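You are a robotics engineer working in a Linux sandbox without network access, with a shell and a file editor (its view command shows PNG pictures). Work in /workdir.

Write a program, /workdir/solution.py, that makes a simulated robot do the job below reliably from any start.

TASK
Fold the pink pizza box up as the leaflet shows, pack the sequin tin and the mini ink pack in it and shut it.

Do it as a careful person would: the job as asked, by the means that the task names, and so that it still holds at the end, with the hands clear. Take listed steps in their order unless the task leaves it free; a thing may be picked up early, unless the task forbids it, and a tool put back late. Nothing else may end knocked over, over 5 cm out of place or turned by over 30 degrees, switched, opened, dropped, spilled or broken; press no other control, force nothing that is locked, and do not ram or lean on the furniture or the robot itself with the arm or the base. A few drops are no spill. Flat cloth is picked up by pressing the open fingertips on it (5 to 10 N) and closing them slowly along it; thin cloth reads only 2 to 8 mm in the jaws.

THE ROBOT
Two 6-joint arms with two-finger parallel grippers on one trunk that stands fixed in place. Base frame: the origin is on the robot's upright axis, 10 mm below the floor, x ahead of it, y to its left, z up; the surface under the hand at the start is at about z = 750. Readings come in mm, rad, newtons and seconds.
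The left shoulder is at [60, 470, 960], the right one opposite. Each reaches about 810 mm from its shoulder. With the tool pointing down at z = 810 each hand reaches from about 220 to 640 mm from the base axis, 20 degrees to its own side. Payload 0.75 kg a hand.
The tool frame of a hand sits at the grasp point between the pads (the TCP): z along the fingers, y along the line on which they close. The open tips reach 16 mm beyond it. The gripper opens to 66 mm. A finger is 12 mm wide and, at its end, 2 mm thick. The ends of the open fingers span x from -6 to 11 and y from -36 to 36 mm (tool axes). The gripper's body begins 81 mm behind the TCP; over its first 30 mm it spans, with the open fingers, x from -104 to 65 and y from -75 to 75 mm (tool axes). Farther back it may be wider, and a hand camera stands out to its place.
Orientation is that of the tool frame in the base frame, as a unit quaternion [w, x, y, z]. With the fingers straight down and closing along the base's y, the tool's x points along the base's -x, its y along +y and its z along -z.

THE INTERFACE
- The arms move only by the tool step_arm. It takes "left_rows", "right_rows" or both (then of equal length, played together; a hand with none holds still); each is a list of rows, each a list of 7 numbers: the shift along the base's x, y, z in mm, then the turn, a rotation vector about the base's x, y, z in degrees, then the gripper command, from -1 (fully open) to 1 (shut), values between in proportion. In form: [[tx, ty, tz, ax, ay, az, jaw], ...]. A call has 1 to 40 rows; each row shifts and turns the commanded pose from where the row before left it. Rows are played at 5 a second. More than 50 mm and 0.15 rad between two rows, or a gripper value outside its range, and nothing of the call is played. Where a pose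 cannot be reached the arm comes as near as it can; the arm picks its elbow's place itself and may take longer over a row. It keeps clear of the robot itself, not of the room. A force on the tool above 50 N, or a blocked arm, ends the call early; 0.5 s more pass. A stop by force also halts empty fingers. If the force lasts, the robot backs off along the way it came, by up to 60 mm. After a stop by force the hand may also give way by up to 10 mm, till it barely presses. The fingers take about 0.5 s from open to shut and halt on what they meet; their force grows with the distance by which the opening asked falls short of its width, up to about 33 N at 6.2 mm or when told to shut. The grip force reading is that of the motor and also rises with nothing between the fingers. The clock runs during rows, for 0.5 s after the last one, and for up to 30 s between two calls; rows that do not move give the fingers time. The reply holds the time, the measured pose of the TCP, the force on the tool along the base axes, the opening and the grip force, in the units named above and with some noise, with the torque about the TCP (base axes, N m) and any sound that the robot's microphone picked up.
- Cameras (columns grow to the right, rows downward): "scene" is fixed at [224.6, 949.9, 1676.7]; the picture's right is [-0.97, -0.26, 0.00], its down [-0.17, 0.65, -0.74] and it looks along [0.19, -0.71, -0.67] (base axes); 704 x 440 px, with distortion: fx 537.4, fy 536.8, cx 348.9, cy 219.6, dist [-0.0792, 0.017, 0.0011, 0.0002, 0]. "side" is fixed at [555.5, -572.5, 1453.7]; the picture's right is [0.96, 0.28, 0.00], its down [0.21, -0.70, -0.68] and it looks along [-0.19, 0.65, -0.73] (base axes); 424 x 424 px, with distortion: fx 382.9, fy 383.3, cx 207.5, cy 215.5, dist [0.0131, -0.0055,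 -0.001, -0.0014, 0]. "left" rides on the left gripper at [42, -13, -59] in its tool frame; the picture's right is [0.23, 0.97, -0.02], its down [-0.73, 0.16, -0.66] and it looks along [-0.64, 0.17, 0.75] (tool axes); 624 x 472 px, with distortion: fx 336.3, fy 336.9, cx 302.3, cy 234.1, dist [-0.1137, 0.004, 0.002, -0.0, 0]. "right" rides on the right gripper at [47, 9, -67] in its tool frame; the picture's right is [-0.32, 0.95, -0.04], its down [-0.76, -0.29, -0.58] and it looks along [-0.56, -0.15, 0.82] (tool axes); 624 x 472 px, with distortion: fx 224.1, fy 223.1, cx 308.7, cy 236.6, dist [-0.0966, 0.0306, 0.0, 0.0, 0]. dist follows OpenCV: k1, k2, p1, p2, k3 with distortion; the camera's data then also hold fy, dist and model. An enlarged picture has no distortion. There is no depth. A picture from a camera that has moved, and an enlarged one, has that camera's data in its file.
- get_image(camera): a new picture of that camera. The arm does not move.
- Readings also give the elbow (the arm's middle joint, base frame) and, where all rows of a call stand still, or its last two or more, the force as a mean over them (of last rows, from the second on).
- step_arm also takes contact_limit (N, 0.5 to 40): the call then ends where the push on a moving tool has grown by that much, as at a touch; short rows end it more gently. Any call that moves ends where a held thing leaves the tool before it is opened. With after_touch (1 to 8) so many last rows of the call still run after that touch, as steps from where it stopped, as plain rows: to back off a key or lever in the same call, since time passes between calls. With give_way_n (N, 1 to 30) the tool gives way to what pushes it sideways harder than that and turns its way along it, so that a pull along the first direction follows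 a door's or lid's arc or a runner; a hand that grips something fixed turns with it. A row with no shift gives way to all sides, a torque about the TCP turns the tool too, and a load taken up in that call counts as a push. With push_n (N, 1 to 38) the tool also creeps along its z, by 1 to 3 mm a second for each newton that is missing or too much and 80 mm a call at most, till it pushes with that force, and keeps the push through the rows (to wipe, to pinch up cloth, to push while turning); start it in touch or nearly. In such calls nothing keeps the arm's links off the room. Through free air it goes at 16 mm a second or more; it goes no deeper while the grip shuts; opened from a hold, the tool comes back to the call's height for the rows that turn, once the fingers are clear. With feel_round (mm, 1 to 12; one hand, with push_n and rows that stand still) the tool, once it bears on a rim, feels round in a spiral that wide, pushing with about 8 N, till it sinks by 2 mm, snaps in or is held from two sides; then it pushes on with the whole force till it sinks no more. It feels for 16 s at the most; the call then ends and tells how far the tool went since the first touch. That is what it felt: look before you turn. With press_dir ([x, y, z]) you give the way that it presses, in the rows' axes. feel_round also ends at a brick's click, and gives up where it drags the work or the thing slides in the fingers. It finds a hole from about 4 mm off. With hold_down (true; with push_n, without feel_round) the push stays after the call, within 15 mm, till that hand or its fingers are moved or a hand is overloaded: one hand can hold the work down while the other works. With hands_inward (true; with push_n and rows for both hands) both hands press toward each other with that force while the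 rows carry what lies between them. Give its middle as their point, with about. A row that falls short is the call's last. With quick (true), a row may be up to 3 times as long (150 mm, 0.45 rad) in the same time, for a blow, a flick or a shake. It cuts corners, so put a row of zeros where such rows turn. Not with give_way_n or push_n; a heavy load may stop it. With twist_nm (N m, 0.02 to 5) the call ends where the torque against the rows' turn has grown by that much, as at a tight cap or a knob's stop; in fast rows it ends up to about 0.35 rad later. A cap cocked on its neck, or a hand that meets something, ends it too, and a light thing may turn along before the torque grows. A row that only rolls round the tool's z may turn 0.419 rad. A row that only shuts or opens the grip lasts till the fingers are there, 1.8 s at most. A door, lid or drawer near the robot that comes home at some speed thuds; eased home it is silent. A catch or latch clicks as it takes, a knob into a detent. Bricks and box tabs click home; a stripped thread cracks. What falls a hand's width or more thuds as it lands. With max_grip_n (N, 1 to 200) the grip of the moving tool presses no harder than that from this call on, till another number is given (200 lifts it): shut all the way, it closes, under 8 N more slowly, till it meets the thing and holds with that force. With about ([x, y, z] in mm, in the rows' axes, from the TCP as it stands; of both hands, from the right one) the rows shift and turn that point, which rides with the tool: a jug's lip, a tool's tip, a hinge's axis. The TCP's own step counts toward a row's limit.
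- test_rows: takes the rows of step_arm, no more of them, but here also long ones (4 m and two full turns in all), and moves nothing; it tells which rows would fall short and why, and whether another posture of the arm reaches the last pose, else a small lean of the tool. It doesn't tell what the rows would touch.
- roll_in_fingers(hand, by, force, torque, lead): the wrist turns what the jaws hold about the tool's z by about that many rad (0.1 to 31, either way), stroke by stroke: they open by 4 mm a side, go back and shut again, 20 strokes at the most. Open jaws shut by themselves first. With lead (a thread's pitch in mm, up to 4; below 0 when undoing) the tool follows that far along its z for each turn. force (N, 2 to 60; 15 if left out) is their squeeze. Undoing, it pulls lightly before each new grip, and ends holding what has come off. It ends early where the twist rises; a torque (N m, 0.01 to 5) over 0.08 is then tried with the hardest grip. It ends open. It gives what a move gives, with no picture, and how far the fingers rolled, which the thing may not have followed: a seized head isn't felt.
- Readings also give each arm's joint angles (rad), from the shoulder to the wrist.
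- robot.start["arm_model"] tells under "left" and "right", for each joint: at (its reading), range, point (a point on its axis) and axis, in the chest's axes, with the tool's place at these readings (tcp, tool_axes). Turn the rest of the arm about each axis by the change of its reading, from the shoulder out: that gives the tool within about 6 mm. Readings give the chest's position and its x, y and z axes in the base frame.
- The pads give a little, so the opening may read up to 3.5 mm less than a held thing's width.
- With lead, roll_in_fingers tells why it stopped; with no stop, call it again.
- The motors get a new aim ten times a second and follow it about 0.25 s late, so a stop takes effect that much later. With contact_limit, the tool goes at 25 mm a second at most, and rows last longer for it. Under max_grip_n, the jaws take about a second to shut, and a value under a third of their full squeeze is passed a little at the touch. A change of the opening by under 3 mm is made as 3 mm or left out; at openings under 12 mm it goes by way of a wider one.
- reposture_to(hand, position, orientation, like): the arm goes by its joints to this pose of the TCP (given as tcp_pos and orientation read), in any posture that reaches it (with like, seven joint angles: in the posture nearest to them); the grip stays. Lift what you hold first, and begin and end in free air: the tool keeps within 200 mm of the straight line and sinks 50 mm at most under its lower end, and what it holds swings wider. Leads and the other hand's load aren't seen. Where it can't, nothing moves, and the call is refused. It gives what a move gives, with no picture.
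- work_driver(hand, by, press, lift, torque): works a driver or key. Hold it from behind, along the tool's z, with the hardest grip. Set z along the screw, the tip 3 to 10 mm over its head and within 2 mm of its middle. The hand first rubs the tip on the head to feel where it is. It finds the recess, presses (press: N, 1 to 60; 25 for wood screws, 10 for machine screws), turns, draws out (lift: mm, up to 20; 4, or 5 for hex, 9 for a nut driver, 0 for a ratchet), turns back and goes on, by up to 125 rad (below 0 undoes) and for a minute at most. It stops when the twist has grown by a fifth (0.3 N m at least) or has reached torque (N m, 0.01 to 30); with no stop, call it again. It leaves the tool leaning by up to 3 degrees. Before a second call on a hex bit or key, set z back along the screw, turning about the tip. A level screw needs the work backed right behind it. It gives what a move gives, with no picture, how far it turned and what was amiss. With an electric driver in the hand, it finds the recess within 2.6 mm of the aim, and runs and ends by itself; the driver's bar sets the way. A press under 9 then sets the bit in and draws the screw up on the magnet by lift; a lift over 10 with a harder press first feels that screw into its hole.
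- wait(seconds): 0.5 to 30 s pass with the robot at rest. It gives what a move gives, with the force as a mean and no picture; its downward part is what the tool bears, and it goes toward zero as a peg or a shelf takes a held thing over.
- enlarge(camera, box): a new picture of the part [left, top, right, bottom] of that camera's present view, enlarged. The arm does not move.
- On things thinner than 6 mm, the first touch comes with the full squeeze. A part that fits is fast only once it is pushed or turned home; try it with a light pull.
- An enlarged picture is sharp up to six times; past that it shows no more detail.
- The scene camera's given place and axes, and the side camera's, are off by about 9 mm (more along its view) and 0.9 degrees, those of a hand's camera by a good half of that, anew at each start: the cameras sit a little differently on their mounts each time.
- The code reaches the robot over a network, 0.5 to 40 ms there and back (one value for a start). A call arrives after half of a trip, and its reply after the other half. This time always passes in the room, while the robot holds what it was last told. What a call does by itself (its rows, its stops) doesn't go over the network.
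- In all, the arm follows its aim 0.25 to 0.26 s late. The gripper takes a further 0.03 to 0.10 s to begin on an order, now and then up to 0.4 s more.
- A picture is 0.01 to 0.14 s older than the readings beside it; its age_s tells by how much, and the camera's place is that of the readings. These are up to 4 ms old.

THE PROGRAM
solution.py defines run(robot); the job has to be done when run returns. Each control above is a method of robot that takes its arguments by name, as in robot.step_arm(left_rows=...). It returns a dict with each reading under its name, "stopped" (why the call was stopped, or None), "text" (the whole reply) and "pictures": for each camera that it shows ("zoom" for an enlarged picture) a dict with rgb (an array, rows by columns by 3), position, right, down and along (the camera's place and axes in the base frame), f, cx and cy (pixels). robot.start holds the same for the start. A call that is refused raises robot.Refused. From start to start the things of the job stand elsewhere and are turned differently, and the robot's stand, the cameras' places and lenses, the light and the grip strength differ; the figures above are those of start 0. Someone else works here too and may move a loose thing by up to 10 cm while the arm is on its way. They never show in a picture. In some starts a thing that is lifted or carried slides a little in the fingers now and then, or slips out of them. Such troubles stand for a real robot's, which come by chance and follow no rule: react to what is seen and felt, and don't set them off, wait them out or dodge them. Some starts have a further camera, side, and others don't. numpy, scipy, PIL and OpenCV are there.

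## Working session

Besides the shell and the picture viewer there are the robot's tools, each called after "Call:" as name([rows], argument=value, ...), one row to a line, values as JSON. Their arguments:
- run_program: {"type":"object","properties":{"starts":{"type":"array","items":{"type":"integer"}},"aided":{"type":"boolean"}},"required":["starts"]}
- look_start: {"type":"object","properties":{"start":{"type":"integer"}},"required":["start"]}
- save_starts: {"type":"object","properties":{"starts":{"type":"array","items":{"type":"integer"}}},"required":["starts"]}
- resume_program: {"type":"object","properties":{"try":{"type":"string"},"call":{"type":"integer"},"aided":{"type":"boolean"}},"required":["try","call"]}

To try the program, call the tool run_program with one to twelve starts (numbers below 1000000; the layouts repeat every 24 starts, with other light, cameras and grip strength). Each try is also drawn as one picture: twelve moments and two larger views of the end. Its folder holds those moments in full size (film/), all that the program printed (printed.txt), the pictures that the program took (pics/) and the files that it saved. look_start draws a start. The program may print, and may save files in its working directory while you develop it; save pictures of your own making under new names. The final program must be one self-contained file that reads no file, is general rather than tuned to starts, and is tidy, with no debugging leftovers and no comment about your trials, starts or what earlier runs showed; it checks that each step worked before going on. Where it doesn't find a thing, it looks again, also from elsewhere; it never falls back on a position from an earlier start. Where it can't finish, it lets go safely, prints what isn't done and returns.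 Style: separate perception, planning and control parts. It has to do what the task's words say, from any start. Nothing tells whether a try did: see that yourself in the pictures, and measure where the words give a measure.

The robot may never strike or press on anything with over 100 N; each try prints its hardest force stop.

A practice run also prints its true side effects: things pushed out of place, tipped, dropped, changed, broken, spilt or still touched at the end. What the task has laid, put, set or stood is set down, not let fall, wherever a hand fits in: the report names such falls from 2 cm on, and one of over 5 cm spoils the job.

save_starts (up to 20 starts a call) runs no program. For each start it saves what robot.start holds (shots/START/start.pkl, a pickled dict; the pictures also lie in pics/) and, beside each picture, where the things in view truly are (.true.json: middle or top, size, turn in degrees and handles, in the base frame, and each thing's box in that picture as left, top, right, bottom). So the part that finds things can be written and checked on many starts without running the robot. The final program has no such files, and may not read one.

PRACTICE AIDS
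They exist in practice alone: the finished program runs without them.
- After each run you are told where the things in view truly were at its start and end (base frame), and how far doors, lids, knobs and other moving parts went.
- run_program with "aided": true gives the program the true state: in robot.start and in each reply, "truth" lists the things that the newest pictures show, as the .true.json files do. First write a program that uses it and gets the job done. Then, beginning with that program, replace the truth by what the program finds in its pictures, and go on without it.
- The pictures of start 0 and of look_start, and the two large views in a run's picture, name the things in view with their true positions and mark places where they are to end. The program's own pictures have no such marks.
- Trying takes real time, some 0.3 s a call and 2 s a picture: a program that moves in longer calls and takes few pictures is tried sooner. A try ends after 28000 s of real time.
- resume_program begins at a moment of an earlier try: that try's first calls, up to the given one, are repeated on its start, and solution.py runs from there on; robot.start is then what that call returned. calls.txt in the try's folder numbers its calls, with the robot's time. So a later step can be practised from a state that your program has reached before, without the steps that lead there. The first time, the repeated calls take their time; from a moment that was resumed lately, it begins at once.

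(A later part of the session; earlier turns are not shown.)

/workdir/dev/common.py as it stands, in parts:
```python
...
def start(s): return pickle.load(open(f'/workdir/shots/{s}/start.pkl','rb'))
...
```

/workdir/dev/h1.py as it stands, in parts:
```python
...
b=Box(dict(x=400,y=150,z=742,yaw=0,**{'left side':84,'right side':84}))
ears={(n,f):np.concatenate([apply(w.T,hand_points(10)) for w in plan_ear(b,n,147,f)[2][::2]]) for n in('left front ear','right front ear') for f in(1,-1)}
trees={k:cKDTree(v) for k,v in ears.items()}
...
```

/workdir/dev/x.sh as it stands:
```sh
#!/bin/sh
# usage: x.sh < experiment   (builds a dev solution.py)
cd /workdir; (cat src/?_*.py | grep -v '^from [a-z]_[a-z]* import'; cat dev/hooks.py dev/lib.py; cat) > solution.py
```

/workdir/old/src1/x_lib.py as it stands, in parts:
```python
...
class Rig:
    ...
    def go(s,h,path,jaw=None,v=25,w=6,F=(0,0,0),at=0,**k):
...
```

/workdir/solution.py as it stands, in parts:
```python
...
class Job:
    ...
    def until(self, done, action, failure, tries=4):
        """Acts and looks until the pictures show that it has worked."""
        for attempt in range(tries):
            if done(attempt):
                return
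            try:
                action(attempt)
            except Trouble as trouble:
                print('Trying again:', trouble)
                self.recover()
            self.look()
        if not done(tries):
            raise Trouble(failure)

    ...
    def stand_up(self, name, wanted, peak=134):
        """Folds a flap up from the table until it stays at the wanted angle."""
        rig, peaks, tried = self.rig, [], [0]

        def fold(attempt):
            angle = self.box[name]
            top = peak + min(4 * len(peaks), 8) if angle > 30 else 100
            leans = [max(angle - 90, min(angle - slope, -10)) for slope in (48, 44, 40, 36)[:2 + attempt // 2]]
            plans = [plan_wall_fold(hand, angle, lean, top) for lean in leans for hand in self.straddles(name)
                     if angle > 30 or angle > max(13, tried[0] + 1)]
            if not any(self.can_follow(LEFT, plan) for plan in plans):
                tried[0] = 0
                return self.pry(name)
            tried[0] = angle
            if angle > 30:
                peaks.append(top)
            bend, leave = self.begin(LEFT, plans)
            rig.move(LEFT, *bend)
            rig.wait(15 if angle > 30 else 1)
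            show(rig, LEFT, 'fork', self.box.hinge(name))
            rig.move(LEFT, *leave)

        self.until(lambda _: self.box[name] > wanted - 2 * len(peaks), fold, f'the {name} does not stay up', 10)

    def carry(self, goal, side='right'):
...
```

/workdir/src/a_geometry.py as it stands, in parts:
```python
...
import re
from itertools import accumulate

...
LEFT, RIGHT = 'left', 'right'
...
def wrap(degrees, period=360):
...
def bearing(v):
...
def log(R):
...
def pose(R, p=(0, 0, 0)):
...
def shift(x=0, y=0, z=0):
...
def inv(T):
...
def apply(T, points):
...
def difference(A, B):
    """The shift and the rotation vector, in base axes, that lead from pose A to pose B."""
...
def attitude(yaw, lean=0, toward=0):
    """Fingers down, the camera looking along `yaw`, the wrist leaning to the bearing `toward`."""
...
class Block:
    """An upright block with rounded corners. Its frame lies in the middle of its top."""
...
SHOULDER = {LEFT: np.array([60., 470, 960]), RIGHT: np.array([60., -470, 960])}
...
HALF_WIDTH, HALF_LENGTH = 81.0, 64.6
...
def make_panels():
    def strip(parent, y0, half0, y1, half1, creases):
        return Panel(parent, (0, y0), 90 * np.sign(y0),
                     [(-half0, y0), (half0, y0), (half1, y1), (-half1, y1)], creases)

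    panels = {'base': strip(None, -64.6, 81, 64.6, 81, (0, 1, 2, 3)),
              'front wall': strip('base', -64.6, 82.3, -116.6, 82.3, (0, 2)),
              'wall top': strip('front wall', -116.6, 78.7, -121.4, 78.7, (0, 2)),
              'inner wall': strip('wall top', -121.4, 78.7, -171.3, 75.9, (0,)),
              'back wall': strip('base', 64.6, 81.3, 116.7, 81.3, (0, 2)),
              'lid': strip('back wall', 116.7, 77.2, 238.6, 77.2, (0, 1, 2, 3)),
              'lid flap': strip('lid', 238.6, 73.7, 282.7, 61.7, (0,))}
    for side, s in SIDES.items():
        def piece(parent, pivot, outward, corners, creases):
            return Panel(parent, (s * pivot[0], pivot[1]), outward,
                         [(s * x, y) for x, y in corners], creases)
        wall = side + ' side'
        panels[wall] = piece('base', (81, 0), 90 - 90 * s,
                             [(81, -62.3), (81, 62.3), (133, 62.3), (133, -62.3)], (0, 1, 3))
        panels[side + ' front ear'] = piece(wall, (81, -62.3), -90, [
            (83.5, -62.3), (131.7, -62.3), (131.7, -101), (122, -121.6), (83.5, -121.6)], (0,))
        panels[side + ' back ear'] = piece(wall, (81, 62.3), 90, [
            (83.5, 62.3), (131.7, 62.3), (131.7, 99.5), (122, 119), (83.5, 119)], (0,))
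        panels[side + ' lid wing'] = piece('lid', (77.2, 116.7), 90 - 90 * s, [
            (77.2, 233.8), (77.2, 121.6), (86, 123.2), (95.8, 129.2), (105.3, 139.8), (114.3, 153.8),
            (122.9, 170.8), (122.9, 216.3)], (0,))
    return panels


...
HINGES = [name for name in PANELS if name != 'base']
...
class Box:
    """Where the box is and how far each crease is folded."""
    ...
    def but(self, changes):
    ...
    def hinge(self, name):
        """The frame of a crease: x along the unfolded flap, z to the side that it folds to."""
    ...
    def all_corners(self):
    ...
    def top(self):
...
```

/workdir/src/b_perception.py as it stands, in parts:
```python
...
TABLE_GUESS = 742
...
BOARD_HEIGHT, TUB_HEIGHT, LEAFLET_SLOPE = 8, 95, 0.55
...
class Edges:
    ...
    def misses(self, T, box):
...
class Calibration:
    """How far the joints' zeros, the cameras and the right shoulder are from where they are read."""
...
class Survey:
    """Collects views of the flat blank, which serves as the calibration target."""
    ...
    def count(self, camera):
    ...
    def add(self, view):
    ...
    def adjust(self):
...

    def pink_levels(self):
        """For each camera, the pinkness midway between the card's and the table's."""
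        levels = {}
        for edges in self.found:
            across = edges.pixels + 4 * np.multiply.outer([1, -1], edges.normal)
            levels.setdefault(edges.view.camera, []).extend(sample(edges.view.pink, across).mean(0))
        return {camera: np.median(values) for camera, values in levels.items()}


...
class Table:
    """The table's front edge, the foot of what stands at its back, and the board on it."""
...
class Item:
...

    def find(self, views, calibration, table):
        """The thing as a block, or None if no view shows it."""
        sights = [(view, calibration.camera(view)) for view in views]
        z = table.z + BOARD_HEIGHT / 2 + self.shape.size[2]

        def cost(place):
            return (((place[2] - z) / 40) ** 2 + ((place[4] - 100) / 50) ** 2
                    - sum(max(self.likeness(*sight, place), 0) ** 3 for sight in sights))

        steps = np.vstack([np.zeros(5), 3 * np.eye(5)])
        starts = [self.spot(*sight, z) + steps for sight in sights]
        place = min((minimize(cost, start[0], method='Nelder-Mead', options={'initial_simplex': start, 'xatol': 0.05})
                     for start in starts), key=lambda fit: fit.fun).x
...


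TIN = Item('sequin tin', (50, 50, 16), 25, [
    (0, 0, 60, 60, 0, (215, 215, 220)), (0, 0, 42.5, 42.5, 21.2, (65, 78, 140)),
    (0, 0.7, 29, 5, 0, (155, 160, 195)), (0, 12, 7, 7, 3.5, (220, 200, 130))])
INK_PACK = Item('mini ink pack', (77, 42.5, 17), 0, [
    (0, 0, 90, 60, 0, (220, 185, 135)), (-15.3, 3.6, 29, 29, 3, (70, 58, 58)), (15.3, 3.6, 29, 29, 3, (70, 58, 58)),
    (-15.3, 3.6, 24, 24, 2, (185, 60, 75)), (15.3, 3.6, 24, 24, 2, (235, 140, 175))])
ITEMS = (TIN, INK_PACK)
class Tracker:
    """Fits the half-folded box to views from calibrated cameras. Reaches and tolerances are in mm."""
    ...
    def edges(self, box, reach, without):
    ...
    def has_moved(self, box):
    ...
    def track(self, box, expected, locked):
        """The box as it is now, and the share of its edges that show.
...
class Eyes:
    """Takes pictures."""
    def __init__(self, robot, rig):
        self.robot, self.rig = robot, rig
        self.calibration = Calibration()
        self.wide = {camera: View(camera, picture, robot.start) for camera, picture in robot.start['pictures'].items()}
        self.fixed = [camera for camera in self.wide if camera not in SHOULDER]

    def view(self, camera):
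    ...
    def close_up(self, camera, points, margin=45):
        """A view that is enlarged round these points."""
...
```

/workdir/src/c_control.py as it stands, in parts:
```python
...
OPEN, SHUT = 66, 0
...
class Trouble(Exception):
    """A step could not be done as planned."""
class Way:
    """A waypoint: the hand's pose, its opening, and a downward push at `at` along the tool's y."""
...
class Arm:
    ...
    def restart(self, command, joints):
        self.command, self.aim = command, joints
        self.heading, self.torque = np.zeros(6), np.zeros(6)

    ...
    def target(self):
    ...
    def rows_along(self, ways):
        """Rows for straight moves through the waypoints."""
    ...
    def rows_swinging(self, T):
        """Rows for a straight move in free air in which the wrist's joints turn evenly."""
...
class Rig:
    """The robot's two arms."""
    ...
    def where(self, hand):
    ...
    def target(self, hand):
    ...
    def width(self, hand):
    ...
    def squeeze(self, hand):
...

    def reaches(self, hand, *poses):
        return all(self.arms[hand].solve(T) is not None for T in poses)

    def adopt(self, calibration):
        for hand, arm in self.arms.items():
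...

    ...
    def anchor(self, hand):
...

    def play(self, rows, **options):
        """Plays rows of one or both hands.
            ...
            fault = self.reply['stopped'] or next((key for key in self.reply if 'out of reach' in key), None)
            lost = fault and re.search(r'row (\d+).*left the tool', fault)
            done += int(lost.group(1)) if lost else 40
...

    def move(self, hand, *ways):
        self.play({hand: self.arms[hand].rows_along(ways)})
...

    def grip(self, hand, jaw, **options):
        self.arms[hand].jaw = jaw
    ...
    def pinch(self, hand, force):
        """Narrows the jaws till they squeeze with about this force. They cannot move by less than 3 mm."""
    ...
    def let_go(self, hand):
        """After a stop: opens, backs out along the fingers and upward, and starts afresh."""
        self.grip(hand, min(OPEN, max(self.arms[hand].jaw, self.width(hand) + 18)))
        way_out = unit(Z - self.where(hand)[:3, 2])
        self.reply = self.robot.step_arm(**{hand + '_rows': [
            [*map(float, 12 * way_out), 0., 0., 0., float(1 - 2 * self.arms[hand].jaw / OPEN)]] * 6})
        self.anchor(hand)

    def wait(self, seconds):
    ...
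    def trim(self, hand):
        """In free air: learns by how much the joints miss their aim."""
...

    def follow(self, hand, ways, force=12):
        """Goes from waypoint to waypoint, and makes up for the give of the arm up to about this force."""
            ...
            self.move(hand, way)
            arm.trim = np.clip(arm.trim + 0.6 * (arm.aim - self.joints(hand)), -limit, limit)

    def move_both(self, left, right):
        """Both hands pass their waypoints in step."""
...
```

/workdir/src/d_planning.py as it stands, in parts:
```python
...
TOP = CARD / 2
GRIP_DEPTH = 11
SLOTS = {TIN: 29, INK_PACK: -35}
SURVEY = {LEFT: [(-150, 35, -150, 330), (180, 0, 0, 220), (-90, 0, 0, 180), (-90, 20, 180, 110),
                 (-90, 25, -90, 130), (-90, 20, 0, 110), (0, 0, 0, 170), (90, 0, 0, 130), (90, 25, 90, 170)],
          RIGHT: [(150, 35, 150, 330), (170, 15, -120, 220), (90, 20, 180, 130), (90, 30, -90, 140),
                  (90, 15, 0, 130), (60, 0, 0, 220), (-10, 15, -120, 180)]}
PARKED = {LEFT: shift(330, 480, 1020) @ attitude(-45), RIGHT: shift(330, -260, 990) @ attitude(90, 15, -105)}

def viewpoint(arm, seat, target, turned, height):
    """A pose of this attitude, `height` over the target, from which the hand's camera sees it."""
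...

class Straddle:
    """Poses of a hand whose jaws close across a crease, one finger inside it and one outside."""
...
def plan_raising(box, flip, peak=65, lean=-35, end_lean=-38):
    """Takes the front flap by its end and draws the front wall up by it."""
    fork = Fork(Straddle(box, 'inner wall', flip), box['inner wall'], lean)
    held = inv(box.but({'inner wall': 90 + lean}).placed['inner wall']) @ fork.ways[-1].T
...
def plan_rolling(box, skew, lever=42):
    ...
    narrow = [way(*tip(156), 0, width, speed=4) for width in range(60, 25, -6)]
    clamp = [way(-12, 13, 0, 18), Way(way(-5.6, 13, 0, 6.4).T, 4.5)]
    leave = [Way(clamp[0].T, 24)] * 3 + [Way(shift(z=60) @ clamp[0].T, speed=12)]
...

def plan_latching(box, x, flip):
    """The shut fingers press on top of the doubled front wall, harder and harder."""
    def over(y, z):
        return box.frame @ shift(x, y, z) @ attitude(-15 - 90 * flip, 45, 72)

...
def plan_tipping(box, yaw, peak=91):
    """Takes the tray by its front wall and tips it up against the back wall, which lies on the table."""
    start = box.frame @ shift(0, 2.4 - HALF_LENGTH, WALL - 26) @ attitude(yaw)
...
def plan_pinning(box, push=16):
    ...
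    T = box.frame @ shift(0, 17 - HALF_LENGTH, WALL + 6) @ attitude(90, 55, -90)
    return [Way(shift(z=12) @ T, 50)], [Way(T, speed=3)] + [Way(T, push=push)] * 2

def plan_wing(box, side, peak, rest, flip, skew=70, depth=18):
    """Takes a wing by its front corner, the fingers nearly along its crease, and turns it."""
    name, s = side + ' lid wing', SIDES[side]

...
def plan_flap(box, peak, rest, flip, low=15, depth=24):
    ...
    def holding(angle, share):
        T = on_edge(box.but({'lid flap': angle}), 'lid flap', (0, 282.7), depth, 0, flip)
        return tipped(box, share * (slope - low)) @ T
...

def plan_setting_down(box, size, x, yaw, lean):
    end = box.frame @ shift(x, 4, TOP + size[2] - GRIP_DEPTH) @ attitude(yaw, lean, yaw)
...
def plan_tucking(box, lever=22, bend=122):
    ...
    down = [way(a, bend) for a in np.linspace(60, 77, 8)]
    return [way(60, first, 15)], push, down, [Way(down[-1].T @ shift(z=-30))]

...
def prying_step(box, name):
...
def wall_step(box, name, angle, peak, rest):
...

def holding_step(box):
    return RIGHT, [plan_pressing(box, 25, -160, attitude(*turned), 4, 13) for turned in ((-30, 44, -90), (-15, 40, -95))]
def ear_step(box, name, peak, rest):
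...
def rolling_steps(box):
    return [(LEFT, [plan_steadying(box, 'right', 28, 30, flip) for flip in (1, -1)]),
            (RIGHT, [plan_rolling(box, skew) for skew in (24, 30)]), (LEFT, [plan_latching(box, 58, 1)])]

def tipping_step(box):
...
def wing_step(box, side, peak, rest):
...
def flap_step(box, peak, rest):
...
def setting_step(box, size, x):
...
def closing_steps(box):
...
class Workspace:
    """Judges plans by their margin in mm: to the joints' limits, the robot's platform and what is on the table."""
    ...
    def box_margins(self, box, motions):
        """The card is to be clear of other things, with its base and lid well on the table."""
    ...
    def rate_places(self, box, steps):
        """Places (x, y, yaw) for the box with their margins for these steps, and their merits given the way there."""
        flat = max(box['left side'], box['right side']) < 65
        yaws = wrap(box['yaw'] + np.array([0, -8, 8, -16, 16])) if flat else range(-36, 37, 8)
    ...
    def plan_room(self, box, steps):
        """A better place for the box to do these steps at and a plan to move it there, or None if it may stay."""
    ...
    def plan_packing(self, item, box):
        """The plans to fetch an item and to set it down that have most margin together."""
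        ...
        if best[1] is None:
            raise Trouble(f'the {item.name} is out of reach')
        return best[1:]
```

```bash
cd /workdir && cat > src/e_job.py <<'E'
from d_planning import *
# ======================================================================================
# The job: look, plan, move, check
# ======================================================================================

SIDE_WALLS = ('right side', 'left side')
EARS = ('right front ear', 'left front ear', 'right back ear', 'left back ear')
FRONT = ('front wall', 'wall top', 'inner wall')
HOLD_SECONDS = 12
ITEM_GRIP = 8


class Job:
    def __init__(self, robot):
        self.rig = Rig(robot)
        self.eyes = Eyes(robot, self.rig)
        self.card = Springback()
        self.box = self.space = None
        self.locked, self.expected = set(), {}

    # ---- Looking ----

    def go_look(self, hand, target, turned, height):
        T = viewpoint(self.rig.arms[hand], self.eyes.wide[hand].seat, target, turned, height)
        self.rig.travel(hand, T, self.clear_height, OPEN)
        self.rig.grip(hand, OPEN)

    def survey(self):
        """Finds the flat blank, calibrates arms and cameras on it, and maps the table."""
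        rig, eyes = self.rig, self.eyes
        for hand in SHOULDER:
            rig.anchor(hand)
            self.withdraw(hand)
        for first_aim in SURVEY_AIMS:
            survey = Survey()
            for hand in SHOULDER:
                for *turned, height in SURVEY[hand]:
                    aim = apply(survey.blank.frame, 50 * Y)[:2] if survey.blank else first_aim
                    self.go_look(hand, np.r_[aim, TABLE_GUESS], attitude(*turned), height)
                    survey.add(eyes.view(hand))
                self.withdraw(hand)
            for camera in eyes.fixed if survey.blank else ():
                survey.add(eyes.close_up(camera, survey.blank.all_corners()))
            if survey.settle():
                break
        else:
            raise Trouble('the flat box was not found')
        eyes.calibration, eyes.pink_levels = survey.calibration, survey.pink_levels()
        rig.adopt(survey.calibration)
        self.box, self.space = survey.blank, Workspace(rig.arms, Table(survey))
        self.find_items(ITEMS, self.space.table.board.top)
        self.withdraw(RIGHT)

    def find_items(self, items, near):
        """Looks for things with the right hand's camera, first near a point and then all round."""
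        views = []
        for *turned, height, reach in ITEM_SEARCH:
            self.go_look(RIGHT, near, attitude(*turned), height)
            views.append(self.eyes.close_up(RIGHT, near[None], reach))
            if len(views) > 1:
                found = {item: item.find(views, self.eyes.calibration, self.space.table) for item in items}
                if all(found.values()):
                    return self.space.things.update(found)
                views.append(self.eyes.view('scene'))
        raise Trouble(' and '.join(f'the {item.name}' for item in items if not found[item]) + ' could not be found')

    def view_box(self):
        corners = self.box.all_corners()
        return [self.eyes.close_up(camera, corners) for camera in (LEFT, RIGHT, 'scene')]

    def look(self):
        """Sees where the box is and how it is folded, from elsewhere too if it shows badly."""
        expected, self.expected, best = self.expected, {}, (self.box, 0)
        for *turned, height in BOX_SEARCH:
            self.box = best[0].but({key: expected[key] for key in expected if key not in HINGES and not best[1]})
            corners = self.box.all_corners()
            self.go_look(LEFT, (corners.min(0) + corners.max(0)) / 2, attitude(*turned), height)
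            seen = self.eyes.tracker((LEFT, RIGHT, 'scene'), corners, height / 5).track(best[0], expected, self.locked)
            best = max(best, seen, key=lambda guess: guess[1])
            if best[1] > 0.55:
                break
        self.box, self.share = best
        if best[1] < 0.3:
            raise Trouble('the box could not be made out')

    # ---- Moving ----

    @property
    def clear_height(self):
        return max(self.box.top, self.box['z'] + 40) + 25 if self.box else TABLE_GUESS + 80

    def make_room(self, steps_for):
        """Moves the box, if need be, to where these steps can be done; gives the steps for it there."""
        for _ in range(4):
            move = self.space.plan_room(self.box, steps_for(self.box))
            if not move:
                break
            goal, plan = move
            self.withdraw(RIGHT)
            self.rig.move(LEFT, *self.begin((LEFT, [plan]))[0])
            self.expected = {key: goal[key] for key in ('x', 'y', 'yaw')}
            self.look()
        return steps_for(self.box)

    def choose(self, step):
        plan, margin = self.space.choose(*step)
        if margin < -12:
            raise Trouble(f'the {step[0]} hand has no room for its work')
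        return plan

    def begin(self, step, check=True):
        """Goes to the start of a step, checks that the box is still in place, and gives the plan's other parts."""
        hand, ((start,), *parts) = step[0], self.choose(step)
        self.rig.hover(hand, start.T, self.clear_height, start.jaw)
        if check and self.eyes.tracker((hand, 'scene'), self.box.all_corners(), 90).has_moved(self.box):
            raise Trouble('the box has been moved')
        self.rig.descend(hand, start.T)
        self.rig.trim(hand)
        return parts

    def withdraw(self, hand):
        if np.linalg.norm(difference(self.rig.target(hand), PARKED[hand])[0]) > 1:
            self.rig.travel(hand, PARKED[hand], self.clear_height, OPEN)

    def recover(self):
        """After a stop: lets go and gets the hands clear."""
        for hand in SHOULDER:
            if self.rig.where(hand)[2, 3] < self.clear_height + 80:
                self.rig.let_go(hand)
            self.rig.anchor(hand)
        self.withdraw(RIGHT)

    def until(self, done, action, failure, tries=4):
        """Acts and looks until the pictures show that it has worked. Both are told the number of the attempt."""
        for attempt in range(tries):
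            if done(attempt):
                return
            try:
                action(attempt)
            except Trouble as trouble:
                print('Trying again:', trouble)
                self.recover()
            self.look()
        if not done(tries):
            raise Trouble(failure)

    def crease(self, step, name, rest, check=True):
        """Takes hold, bends, keeps the bend till the card has set, and lets go."""
        hand, (*bend, back) = step[0], self.begin(step, check)
        self.expected[name] = rest
        self.rig.move(hand, *chain(*bend))
        self.rig.wait(HOLD_SECONDS)
        show(self.rig, hand, 'crease ' + name)
        self.rig.move(hand, *back)

    def pry(self, step, name):
        rig = self.rig
        meet, lift, lift_on, leave = self.begin(step)
        self.expected[name] = self.card.rest(42)
        rig.move(LEFT, *meet)
        rig.pinch(LEFT, 8.5)
        show(rig, LEFT, 'pinch', self.box.hinge(name))
        rig.move(LEFT, *lift)
        show(rig, LEFT, 'half', self.box.hinge(name))
        for _ in range(2):
            if rig.squeeze(LEFT) < 9:
                rig.grip(LEFT, rig.arms[LEFT].jaw - 3.2)
        rig.move(LEFT, *lift_on)
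        rig.wait(HOLD_SECONDS)
        show(rig, LEFT, 'peak', self.box.hinge(name))
        rig.move(LEFT, *leave)

    # ---- The leaflet's steps ----

    def fold_side_walls(self):
        def merit(name):
            return self.space.rate_places(self.box, side_wall_steps(self.box, name, self.card))[2].max()

        for name in sorted(SIDE_WALLS, key=merit, reverse=True):
            self.fold_side_wall(name)

    def fold_side_wall(self, name):
        peaks = []

        def fold(_):
            angle = self.box[name]
            if peaks:
                self.card.learn(peaks[-1], angle)
            step = self.make_room(lambda box: side_wall_steps(box, name, self.card))[0]
            if self.box[name] < LEAST_FOR_FORK:
                return self.pry(step, name)
            peak = wall_peak(self.box[name], self.card)
            self.crease(step, name, self.card.rest(peak))
            peaks.append(peak)

        self.until(lambda _: self.box[name] > 87 - 5 * len(peaks) > 55, fold, f'the {name} does not stay up', 9)
        self.card.learn(peaks[-1], self.box[name])

    def fold_ears(self):
        self.make_room(lambda box: [holding_step(box)] + [ear_step(box, name, 147, 88) for name in EARS])
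        for name in EARS:
            self.fold_ear(name)
        self.withdraw(RIGHT)

    def fold_ear(self, name):
        peaks = []

        def fold(attempt):
            peak = min(self.card.peak(88), 150 + 3 * attempt)
            if self.box[name] > 88:
                peak = 2 * 88 - peak
            hold, ear = self.make_room(lambda box: [holding_step(box), ear_step(box, name, peak, 88)])
            if self.rig.target(RIGHT)[2, 3] > self.box['z'] + 20:
                self.rig.move(RIGHT, *self.begin(hold)[0])
            self.crease(ear, name, 88, check=False)
            peaks.append(peak)

        def done(attempt):
            if peaks:
                self.card.learn(peaks.pop(), self.box[name])
            return abs(self.box[name] - 89) < 4 + 3 * attempt

        self.until(done, fold, f'the {name} does not stay folded')

    def raise_front_wall(self):
        def lift(_):
            if self.box['inner wall'] < 11 and self.box['front wall'] < 8:
                return self.pry(self.make_room(lambda box: [prying_step(box, 'inner wall')])[0], 'inner wall')
            hold, draw_up = self.make_room(raising_steps)
            self.rig.move(LEFT, *self.begin(hold)[0])
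            self.expected['inner wall'] = 7
            self.crease(draw_up, 'front wall', self.card.rest(63), check=False)
            self.withdraw(RIGHT)

        self.until(lambda _: self.box['front wall'] > 22, lift, 'the front wall does not come up', 7)

    def roll_inner_wall(self):
        rig, clicks = self.rig, self.rig.clicks

        def roll(_):
            steadying, rolling, latching = self.make_room(rolling_steps)
            hold, off = self.begin(steadying)
            rig.move(LEFT, *hold)
            sweep, over, narrow, clamp, leave = self.begin(rolling, check=False)
            self.expected = dict.fromkeys(FRONT + SIDE_WALLS, 90)
            rig.move(RIGHT, *sweep)
            show(rig, RIGHT, 'swept')
            rig.follow(RIGHT, over + narrow)
            show(rig, RIGHT, 'rolled')
            rig.move(RIGHT, *clamp)
            rig.move(LEFT, *off)
            show(rig, RIGHT, 'clamped')
            self.latch(difference(clamp[-1].T, rig.where(RIGHT))[0])
            rig.move(RIGHT, *leave)
            self.withdraw(RIGHT)

        self.until(lambda _: rig.clicks > clicks and abs(self.box['front wall'] - 90) < 8, roll,
                   'the inner wall does not click into its slots', 3)
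        self.box = self.box.but(dict.fromkeys(FRONT + SIDE_WALLS + EARS[:2], 90))
        self.locked = {*FRONT, *SIDE_WALLS, *EARS[:2]}

    def latch(self, drift):
        rig, clicks = self.rig, self.rig.clicks
        box = self.box.but({'x': self.box['x'] + drift[0], 'y': self.box['y'] + drift[1]})
        (start,), approach, press, leave = plan_latching(box)
        rig.travel(LEFT, start.T, box['z'] + 100, SHUT)
        rig.trim(LEFT)
        rig.move(LEFT, *approach)
        for way in press:
            if rig.clicks < clicks + 2:
                rig.move(LEFT, way, way)
                show(rig, LEFT, 'press %d' % way.push)
        rig.move(LEFT, *leave)

    def fold_back_wall(self):
        def fold(_):
            self.crease(self.make_room(lambda box: [tipping_step(box)])[0], 'back wall', self.card.rest(70))

        self.until(lambda _: self.box['back wall'] > 22, fold, 'the back wall does not stay up')

    def fold_lid(self):
        for side in ('right', 'left'):
            self.fold_wing(side)

        def fold_flap(_):
            peak = min(self.card.peak(62), 118)
            self.crease(self.make_room(lambda box: [flap_step(box, peak, 62)])[0], 'lid flap', 62)

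        self.until(lambda _: self.box['lid flap'] > 45, fold_flap, 'the lid flap does not stay folded')

    def fold_wing(self, side):
        name = side + ' lid wing'

        def fold(attempt):
            peak = min(self.card.peak(92) + 6 + 4 * attempt, 153 + 3 * attempt)
            self.crease(self.make_room(lambda box: [wing_step(box, side, peak, 90)])[0], name, 90)

        self.until(lambda attempt: self.box[name] > 87 - 3 * attempt, fold, f'the {name} does not stay folded')

    def pack(self, item):
        rig, things = self.rig, self.space.things

        def put_in(_):
            self.make_room(lambda box: [setting_step(box, TIN.shape.size, SLOTS[TIN])] + closing_steps(box))
            self.withdraw(LEFT)
            ((ready,), down, carry, over), (_, set_down, leave) = self.space.plan_packing(item, self.box)
            rig.travel(RIGHT, ready.T, self.clear_height, ready.jaw)
            rig.trim(RIGHT)
            self.check_in_place(item)
            rig.move(RIGHT, *down)
            rig.grip(RIGHT, SHUT, max_grip_n=ITEM_GRIP)
            for ways in (carry[:1], carry[1:], over):
                self.check_held(item)
                show(rig, RIGHT, 'carry')
                rig.move(RIGHT, *ways, carrying=True)
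            self.check_held(item)
            rig.move(RIGHT, *set_down)
            show(rig, RIGHT, 'set')
            rig.grip(RIGHT, leave[0].jaw, max_grip_n=200)
            rig.move(RIGHT, *leave)
            things[item] = Block(self.box.frame @ shift(SLOTS[item], 0, 18), things[item].size)

        def done(_):
            for _ in range(2):
                near = things[item].top
                self.find_items([item], near)
                if np.linalg.norm(things[item].top - near) < 40:
                    break
            return lies_in(things[item], self.box)

        self.until(done, put_in, f'the {item.name} is not in the box', 5)

    def check_in_place(self, item):
        thing = self.space.things[item]
        seen = item.find([self.eyes.view(RIGHT)], self.eyes.calibration, self.space.table, thing.top[2])
        print('   seen', item.last, seen and seen.top - thing.top)
        if not seen or np.linalg.norm(seen.top - thing.top) > 6:
            raise Trouble(f'the {item.name} has been moved')

    def check_held(self, item):
        if not -10 < self.rig.width(RIGHT) - self.space.things[item].size[1] < 7:
            raise Trouble(f'the {item.name} is not in the fingers')

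    def shut(self):
        rig = self.rig

        def close(_):
            pinning, closing, tucking = self.make_room(closing_steps)
            pin, unpin = self.begin(pinning)
            rig.move(RIGHT, *pin)
            over, down, home, leave = self.begin(closing, check=False)
            self.expected = {'back wall': 89, 'lid': 91, 'lid flap': 88}
            rig.move(LEFT, *over)
            show(rig, LEFT, 'over')
            ready, push, tuck, back = self.choose(tucking)
            rig.move(RIGHT, *unpin, *ready, *push)
            show(rig, RIGHT, 'pushed')
            rig.move_both(down, tuck)
            show(rig, RIGHT, 'down')
            rig.move(RIGHT, *back)
            rig.move(LEFT, *home)
            show(rig, LEFT, 'home')
            rig.move(LEFT, *leave)
            self.withdraw(RIGHT)

        self.until(lambda _: self.box['back wall'] + self.box['lid'] > 172, close, 'the lid does not stay shut', 1)


def run(robot):
    job = Job(robot)
    stages = [('find the box and the things', job.survey),
              ('fold the side walls up', job.fold_side_walls),
              ('fold the ears in', job.fold_ears),
              ('raise the front wall', job.raise_front_wall),
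              ('roll the inner wall into its slots', job.roll_inner_wall),
              ('fold the back wall', job.fold_back_wall),
              ('fold the wings and the flap of the lid', job.fold_lid),
              ('pack the sequin tin', lambda: job.pack(TIN)),
              ('pack the mini ink pack', lambda: job.pack(INK_PACK)),
              ('shut the box', job.shut)]
    for number, (_, stage) in enumerate(stages):
        try:
            stage()
        except (Trouble, robot.Refused) as trouble:
            print(f'Stopped: {trouble}. Not done: ' + '; '.join(name for name, _ in stages[number:]) + '.')
            job.recover()
            return
    print('The box is folded, packed and shut.')
E
python - <<'E'
p='src/e_job.py'; s=open(p).read()
a=s.index("    def view_box("); b=s.index("    def look(")
s=s[:a]+s[b:]
open(p,'w').write(s)
p='src/a_geometry.py'; s=open(p).read()
s=s.replace("import accumulate","import accumulate, chain"); open(p,'w').write(s)

p='src/b_perception.py'; s=open(p).read()
s=s.replace('''    def pink_levels(self):''','''    def settle(self):
        """Adjusts to all views and drops those that disagree. Tells whether enough are left."""
        for _ in range(2 if self.found else 0):
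            self.adjust()
            self.found = [edges for edges in self.found if np.median(np.abs(
                edges.misses(self.calibration.camera(edges.view), self.blank))) < 1.5] or self.found[:1]
        return self.count(LEFT) >= 7 and self.count(RIGHT) >= 5

    def pink_levels(self):''')
s=s.replace("        self.calibration = Calibration()\n        self.wide","        self.calibration, self.pink_levels = Calibration(), {}\n        self.wide")
s+='''
    def tracker(self, cameras, corners, margin):
        views = [self.close_up(camera, corners, margin) for camera in cameras if camera in self.pink_levels]
        return Tracker(views, self.calibration, self.pink_levels, corners.mean(0))
'''
s=s.replace('''    def find(self, views, calibration, table):
        """The thing as a block, or None if no view shows it."""''','''    def find(self, views, calibration, table, top=None):
        """The thing as a block, or None if no view shows it. With one view, the height of its `top` must be given."""''')
s=s.replace("        z = table.z + BOARD_HEIGHT / 2 + self.shape.size[2]\n","        z, leeway = (top, 1) if top else (table.z + BOARD_HEIGHT / 2 + self.shape.size[2], 40)\n").replace("((place[2] - z) / 40)","((place[2] - z) / leeway)")
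open(p,'w').write(s)

p='src/c_control.py'; s=open(p).read()
a=s.index("    def move(self, hand, *ways)"); b=s.index("    def grip(")
s=s[:a]+'''    def move(self, hand, *ways, **options):
        self.play({hand: self.arms[hand].rows_along(ways)}, **options)

    def hover(self, hand, T, height, jaw):
        """Goes up to at least this height and over to above the pose."""
        arm, here = self.arms[hand], self.target(hand)
        if here[2, 3] < height - 1:
            self.move(hand, Way(shift(z=height - here[2, 3]) @ here))
        arm.jaw = jaw
        self.play({hand: arm.rows_swinging(shift(z=max(0, height - T[2, 3])) @ T)})

    def descend(self, hand, T):
        drop = self.target(hand)[2, 3] - T[2, 3]
        if drop > 0.5:
            self.move(hand, Way(shift(z=min(12, drop)) @ T), Way(T, speed=6))

    def travel(self, hand, T, height, jaw):
        self.hover(hand, T, height, jaw)
        self.descend(hand, T)

'''+s[b:]
a=s.index("    def reaches("); b=s.index("    def adopt(")
s=s[:a]+s[b:]
s=s.replace("def play(self, rows, **options):","def play(self, rows, carrying=False, **options):").replace("lost = fault and re.search","lost = fault and not carrying and re.search")
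s=s.replace('''        """After a stop: opens, backs out along the fingers and upward, and starts afresh."""
        self.grip(hand, min(OPEN, max(self.arms[hand].jaw, self.width(hand) + 18)))''','''        """After a stop: opens, and backs out along the fingers and upward."""
        self.grip(hand, min(OPEN, max(self.arms[hand].jaw, self.width(hand) + 18)), max_grip_n=200)''')
s=s.replace("OPEN)]] * 6})\n        self.anchor(hand)\n","OPEN)]] * 6})\n")
s=s.replace("def follow(self, hand, ways, force=12):","def follow(self, hand, ways, force=6):").replace("-limit, limit)\n","-limit, limit)\n        arm.trim = np.zeros(6)\n")
s=s.replace("self.heading, self.torque = np.zeros(6), np.zeros(6)","self.heading, self.torque, self.trim = np.zeros((3, 6))")
open(p,'w').write(s)

p='src/d_planning.py'; s=open(p).read()
s=s.replace("PARKED = {","""SURVEY_AIMS = [(380, 170), (380, 300), (380, 20)]
BOX_SEARCH = [(-95, 12, -80, 270), (-150, 30, -150, 330), (0, 0, 0, 260)]
ITEM_SEARCH = [(0, 10, -140, 170, 170), (110, 20, -110, 190, 170), (150, 35, 150, 330, 600), (-60, 0, 0, 280, 600)]
PARKED = {""")
s=s.replace("GRIP_DEPTH = 11\n","GRIP_DEPTH = 11\nLEAST_FOR_FORK = 14\n")
s=s.replace('''class Straddle:''','''class Springback:
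    """A crease keeps a share of its bend beyond the first few degrees. The share is learnt from the folds made."""

    ELASTIC = 10

    def __init__(self):
        self.share = 0.64

    def rest(self, peak):
        return self.share * (peak - self.ELASTIC)

    def peak(self, rest):
        return self.ELASTIC + rest / self.share

    def learn(self, peak, rest):
        if 0.45 * peak < rest < 0.9 * peak:
            self.share += 0.7 * (rest / (peak - self.ELASTIC) - self.share)


class Straddle:''')
s=s.replace("def plan_latching(box, x, flip):","def plan_latching(box):").replace("shift(x, y, z) @ attitude(-15 - 90 * flip, 45, 72)","shift(58, y, z) @ attitude(-105, 45, 72)").replace("plan_latching(box, 58, 1)","plan_latching(box)")
s=s.replace("Way(way(-5.6, 13, 0, 6.4).T, 4.5)]","*[Way(way(-5.6, 13, 0, 6.4).T, 4.5)] * 4]")
s=s.replace("    return [Way(shift(z=12) @ T, 50)], [Way(T, speed=3)] + [Way(T, push=push)] * 2","    return [Way(shift(z=12) @ T, 50)], [Way(T, speed=3)] + [Way(T, push=push)] * 2, [Way(shift(z=6) @ T), Way(T @ shift(z=-75))]")
s=s.replace("    return [way(60, first, 15)], push, down,","    ready = way(60, first, 15)\n    return [Way(ready.T @ shift(z=-50), 50)], [ready] + push, down,")
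s=s.replace('''def holding_step(box):''','''def wall_peak(angle, card):
    return min(card.peak(88), 137) if angle > 36 else 100


def side_wall_steps(box, name, card):
    """What is left to do: prying the wall off the table, bending it upright, and bending it past that."""
    angle, steps = box[name], []
    if angle < LEAST_FOR_FORK:
        steps.append(prying_step(box, name))
        angle = card.rest(44)
    for _ in range(1 + (angle <= 36)):
        peak = wall_peak(angle, card)
        steps.append(wall_step(box, name, angle, peak, card.rest(peak)))
        angle = max(card.rest(peak), 45)
    return steps


def holding_step(box):''')
s=s.replace('''def plan_setting_down(''','''def lies_in(thing, box):
    x, y, z = apply(inv(box.frame), thing.top)
    return abs(x) < HALF_WIDTH - 18 and abs(y) < HALF_LENGTH - 20 and z < thing.size[2] + 8


def plan_setting_down(''')
open(p,'w').write(s)
E
cat > dev/hooks.py <<'E'

# ---------------- dev hooks (never part of the final program)
import pickle, glob, time, sys, traceback, builtins
np.set_printoptions(precision=1, suppress=True, linewidth=220)
RESUME = None; STOP = 99; FIX = True; LOUD = False
def print(*a):
    with open('dev.txt', 'a') as f: builtins.print(*a, file=f)
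    if LOUD: builtins.print(*a)
def f0(a): return ' '.join('%.0f' % x for x in np.ravel(a))
def f1(a): return ' '.join('%.1f' % x for x in np.ravel(a))
def ab(n): return ''.join(w[0] for w in n.split()).upper()
class Tap:
    def __init__(s, robot):
        s._r = robot; s.start = robot.start; s.Refused = robot.Refused; s.log = [('start', {}, robot.start)]; s.n0 = 0; s.T = {}; s.upd(robot.start); s.notes = []
    def upd(s, r):
        for t in r.get('truth', []): s.T[t['name'].replace('pink pizza box ', '')] = t
    @property
    def n(s): return s.n0 + len(s.log) - 1
    def __getattr__(s, n):
        def f(**k):
            r = getattr(s._r, n)(**k); s.log.append((n, k, r)); s.upd(r)
            for key in r:
                if not key.startswith(('left_', 'right_', 'chest', 'time', 'text', 'stopped', 'truth', 'pictures', 'taken', 'stops')) and 'allow a turn' not in key and n != 'enlarge': print(s.n, key, r[key])
            return r
        return f
TAP = None
def true_box(z):
    b = TAP.T['pink pizza box']
    return Box({'x': b['centre'][0], 'y': b['centre'][1], 'z': z, 'yaw': b['yaw'], **{n: TAP.T[n]['now'] for n in HINGES if n in TAP.T}})
LAST = {}
def truth_line():
    if 'pink pizza box' not in TAP.T: return ''
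    b = TAP.T['pink pizza box']; new = {n: TAP.T[n]['now'] for n in HINGES if n in TAP.T and abs(TAP.T[n]['now'] - LAST.get(n, 0)) > 2.5}; LAST.update(new)
    return 'B ' + f0([*b['centre'][:2], b['yaw']]) + (' t%d' % b['tilt'] if b['tilt'] else '') + ' ' + ' '.join(f"{ab(n)}{a:.0f}" for n, a in new.items())
def show(rig, h, tag='', B=np.eye(4)):
    M, C = rig.where(h), rig.target(h)
    print(TAP.n, tag, 'e', f0(B[:3, :3].T @ (M[:3, 3] - C[:3, 3])), 'F%.0f' % np.linalg.norm(rig.reply[h + '_force']), 'w%.1f/%.0f' % (rig.width(h), rig.squeeze(h)), truth_line())
class _P(pickle.Pickler):
    def persistent_id(s, o):
        for n in ('TAP', 'TIN', 'INK_PACK'):
            if o is globals()[n]: return n
        if isinstance(o, type) and globals().get(o.__name__) is o and o.__module__ == __name__: return o.__name__
class _U(pickle.Unpickler):
    def persistent_load(s, p): return globals()[p]
def save(state, tag=''):
    for v in state[0].eyes.wide.values(): v.logs = v.pink = v.light = v.robot = v.rgb = None
    with open(f'state{TAP.n}.pkl', 'wb') as f: _P(f).dump((state, TAP.T))
    print('[%d %s]' % (TAP.n, tag))
def load():
    state, T = _U(open(glob.glob(f'/workdir/runs/{RESUME[0]}/state{RESUME[1]}.pkl')[0], 'rb')).load()
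    TAP.n0 = RESUME[1]; TAP.T = {**T, **TAP.T}
    return state
def run(robot):
    global TAP
    TAP = Tap(robot)
    try: main(TAP)
    except Exception: print(traceback.format_exc()); builtins.print(traceback.format_exc()[-200:])
    finally: pickle.dump(TAP.log, open('log.pkl', 'wb')); _P(open('notes.pkl', 'wb')).dump(TAP.notes)
E
cat > dev/lib.py <<'E'
def truth_mapped(job):
    t = true_box(job.box['z']); T = job.fix @ t.frame
    return t.but({'x': T[0, 3], 'y': T[1, 3], 'yaw': bearing(T[:3, 0])})
_look, _find, _room = Job.look, Job.find_items, Workspace.plan_room
def dev_look(job):
    before, expected, n0, t0 = job.box, dict(job.expected), len(TAP.log), time.process_time()
    try: _look(job)
    except Trouble as e: print('LOOKFAIL', e)
    if 'pink pizza box' not in TAP.T: return
    t = truth_mapped(job); d = {k: wrap(job.box[k] - t[k]) for k in ('x', 'y', 'yaw', *HINGES)}
    TAP.notes.append(('look', n0, len(TAP.log), before.values, expected, set(job.locked), t.values, job.eyes.calibration.errors, job.eyes.pink_levels))
    bad = max(abs(d['x']), abs(d['y'])) > 5 or max(abs(d[n]) for n in HINGES) > 12
    print(TAP.n, ' look q%.2f %.0fs' % (job.share, time.process_time() - t0), truth_line(), '| err', ' '.join('%s%+.0f' % (ab(k) if k in HINGES else k, v) for k, v in d.items() if abs(v) > (4 if k in HINGES else 2)), 'BAD' * bad)
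    if bad and FIX: job.box = t
def dev_find(job, items, near):
    _find(job, items, near)
    if not hasattr(job, 'fix') and 'pink pizza box' in TAP.T: job.fix = shift(*(job.box.frame[:3, 3] - TAP.T['pink pizza box']['centre']))
    for it in items:
        b, t = job.space.things[it], TAP.T.get(it.name)
        if t: print(TAP.n, ' item', ab(it.name), np.round(it.last, 2).tolist(), 'err', f1(b.top - job.fix[:3, 3] - [*t['centre'][:2], t['foot_top_z'][1]]), 'w%.1f' % (b.size[1] - t['size'][1]), 'in box', f0(apply(inv(job.box.frame), b.top)))
def dev_room(space, box, steps):
    m = _room(space, box, steps)
    if m: print('  move to', f0([m[0][k] for k in ('x', 'y', 'yaw')]))
    else:
        ms = [space.box_margins(box, np.eye(4)[None])[0]] + [space.choose(*st)[1] for st in steps]
        if min(ms) < 5: print('  margins', f0(ms))
    return m
Job.look, Job.find_items, Workspace.plan_room = dev_look, dev_find, dev_room
def snap(job, cam='scene', r=90, at=(0, 0, 30)):
    job.eyes.close_up(cam, apply(job.box.frame, [at]), r)
STAGES = ['survey', 'fold_side_walls', 'fold_ears', 'raise_front_wall', 'roll_inner_wall', 'fold_back_wall', 'fold_lid', 'pack TIN', 'pack INK_PACK', 'shut']
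def after(job, i): pass
def main(robot):
    job, first = load() if RESUME else (Job(robot), 0)
    for i in range(first, min(len(STAGES), STOP + 1)):
        name, *args = STAGES[i].split()
        try: getattr(job, name)(*[globals()[a] for a in args])
        except Trouble as e:
            print('FAILED', name, e); builtins.print('FAILED', name, e); return
        after(job, i); save((job, i + 1), STAGES[i] + ' done')
    builtins.print('DONE')
E
cat > dev/e1.py <<'E'
E
dev/x.sh < dev/e1.py; python -c "import runpy; runpy.run_path('solution.py')" && python -m pyflakes solution.py 2>/dev/null | head; df -h /workdir | tail -1; du -sh runs
```

```text
/dev/vda        252G  3.2G   79G   4% /
1.6G	runs
```

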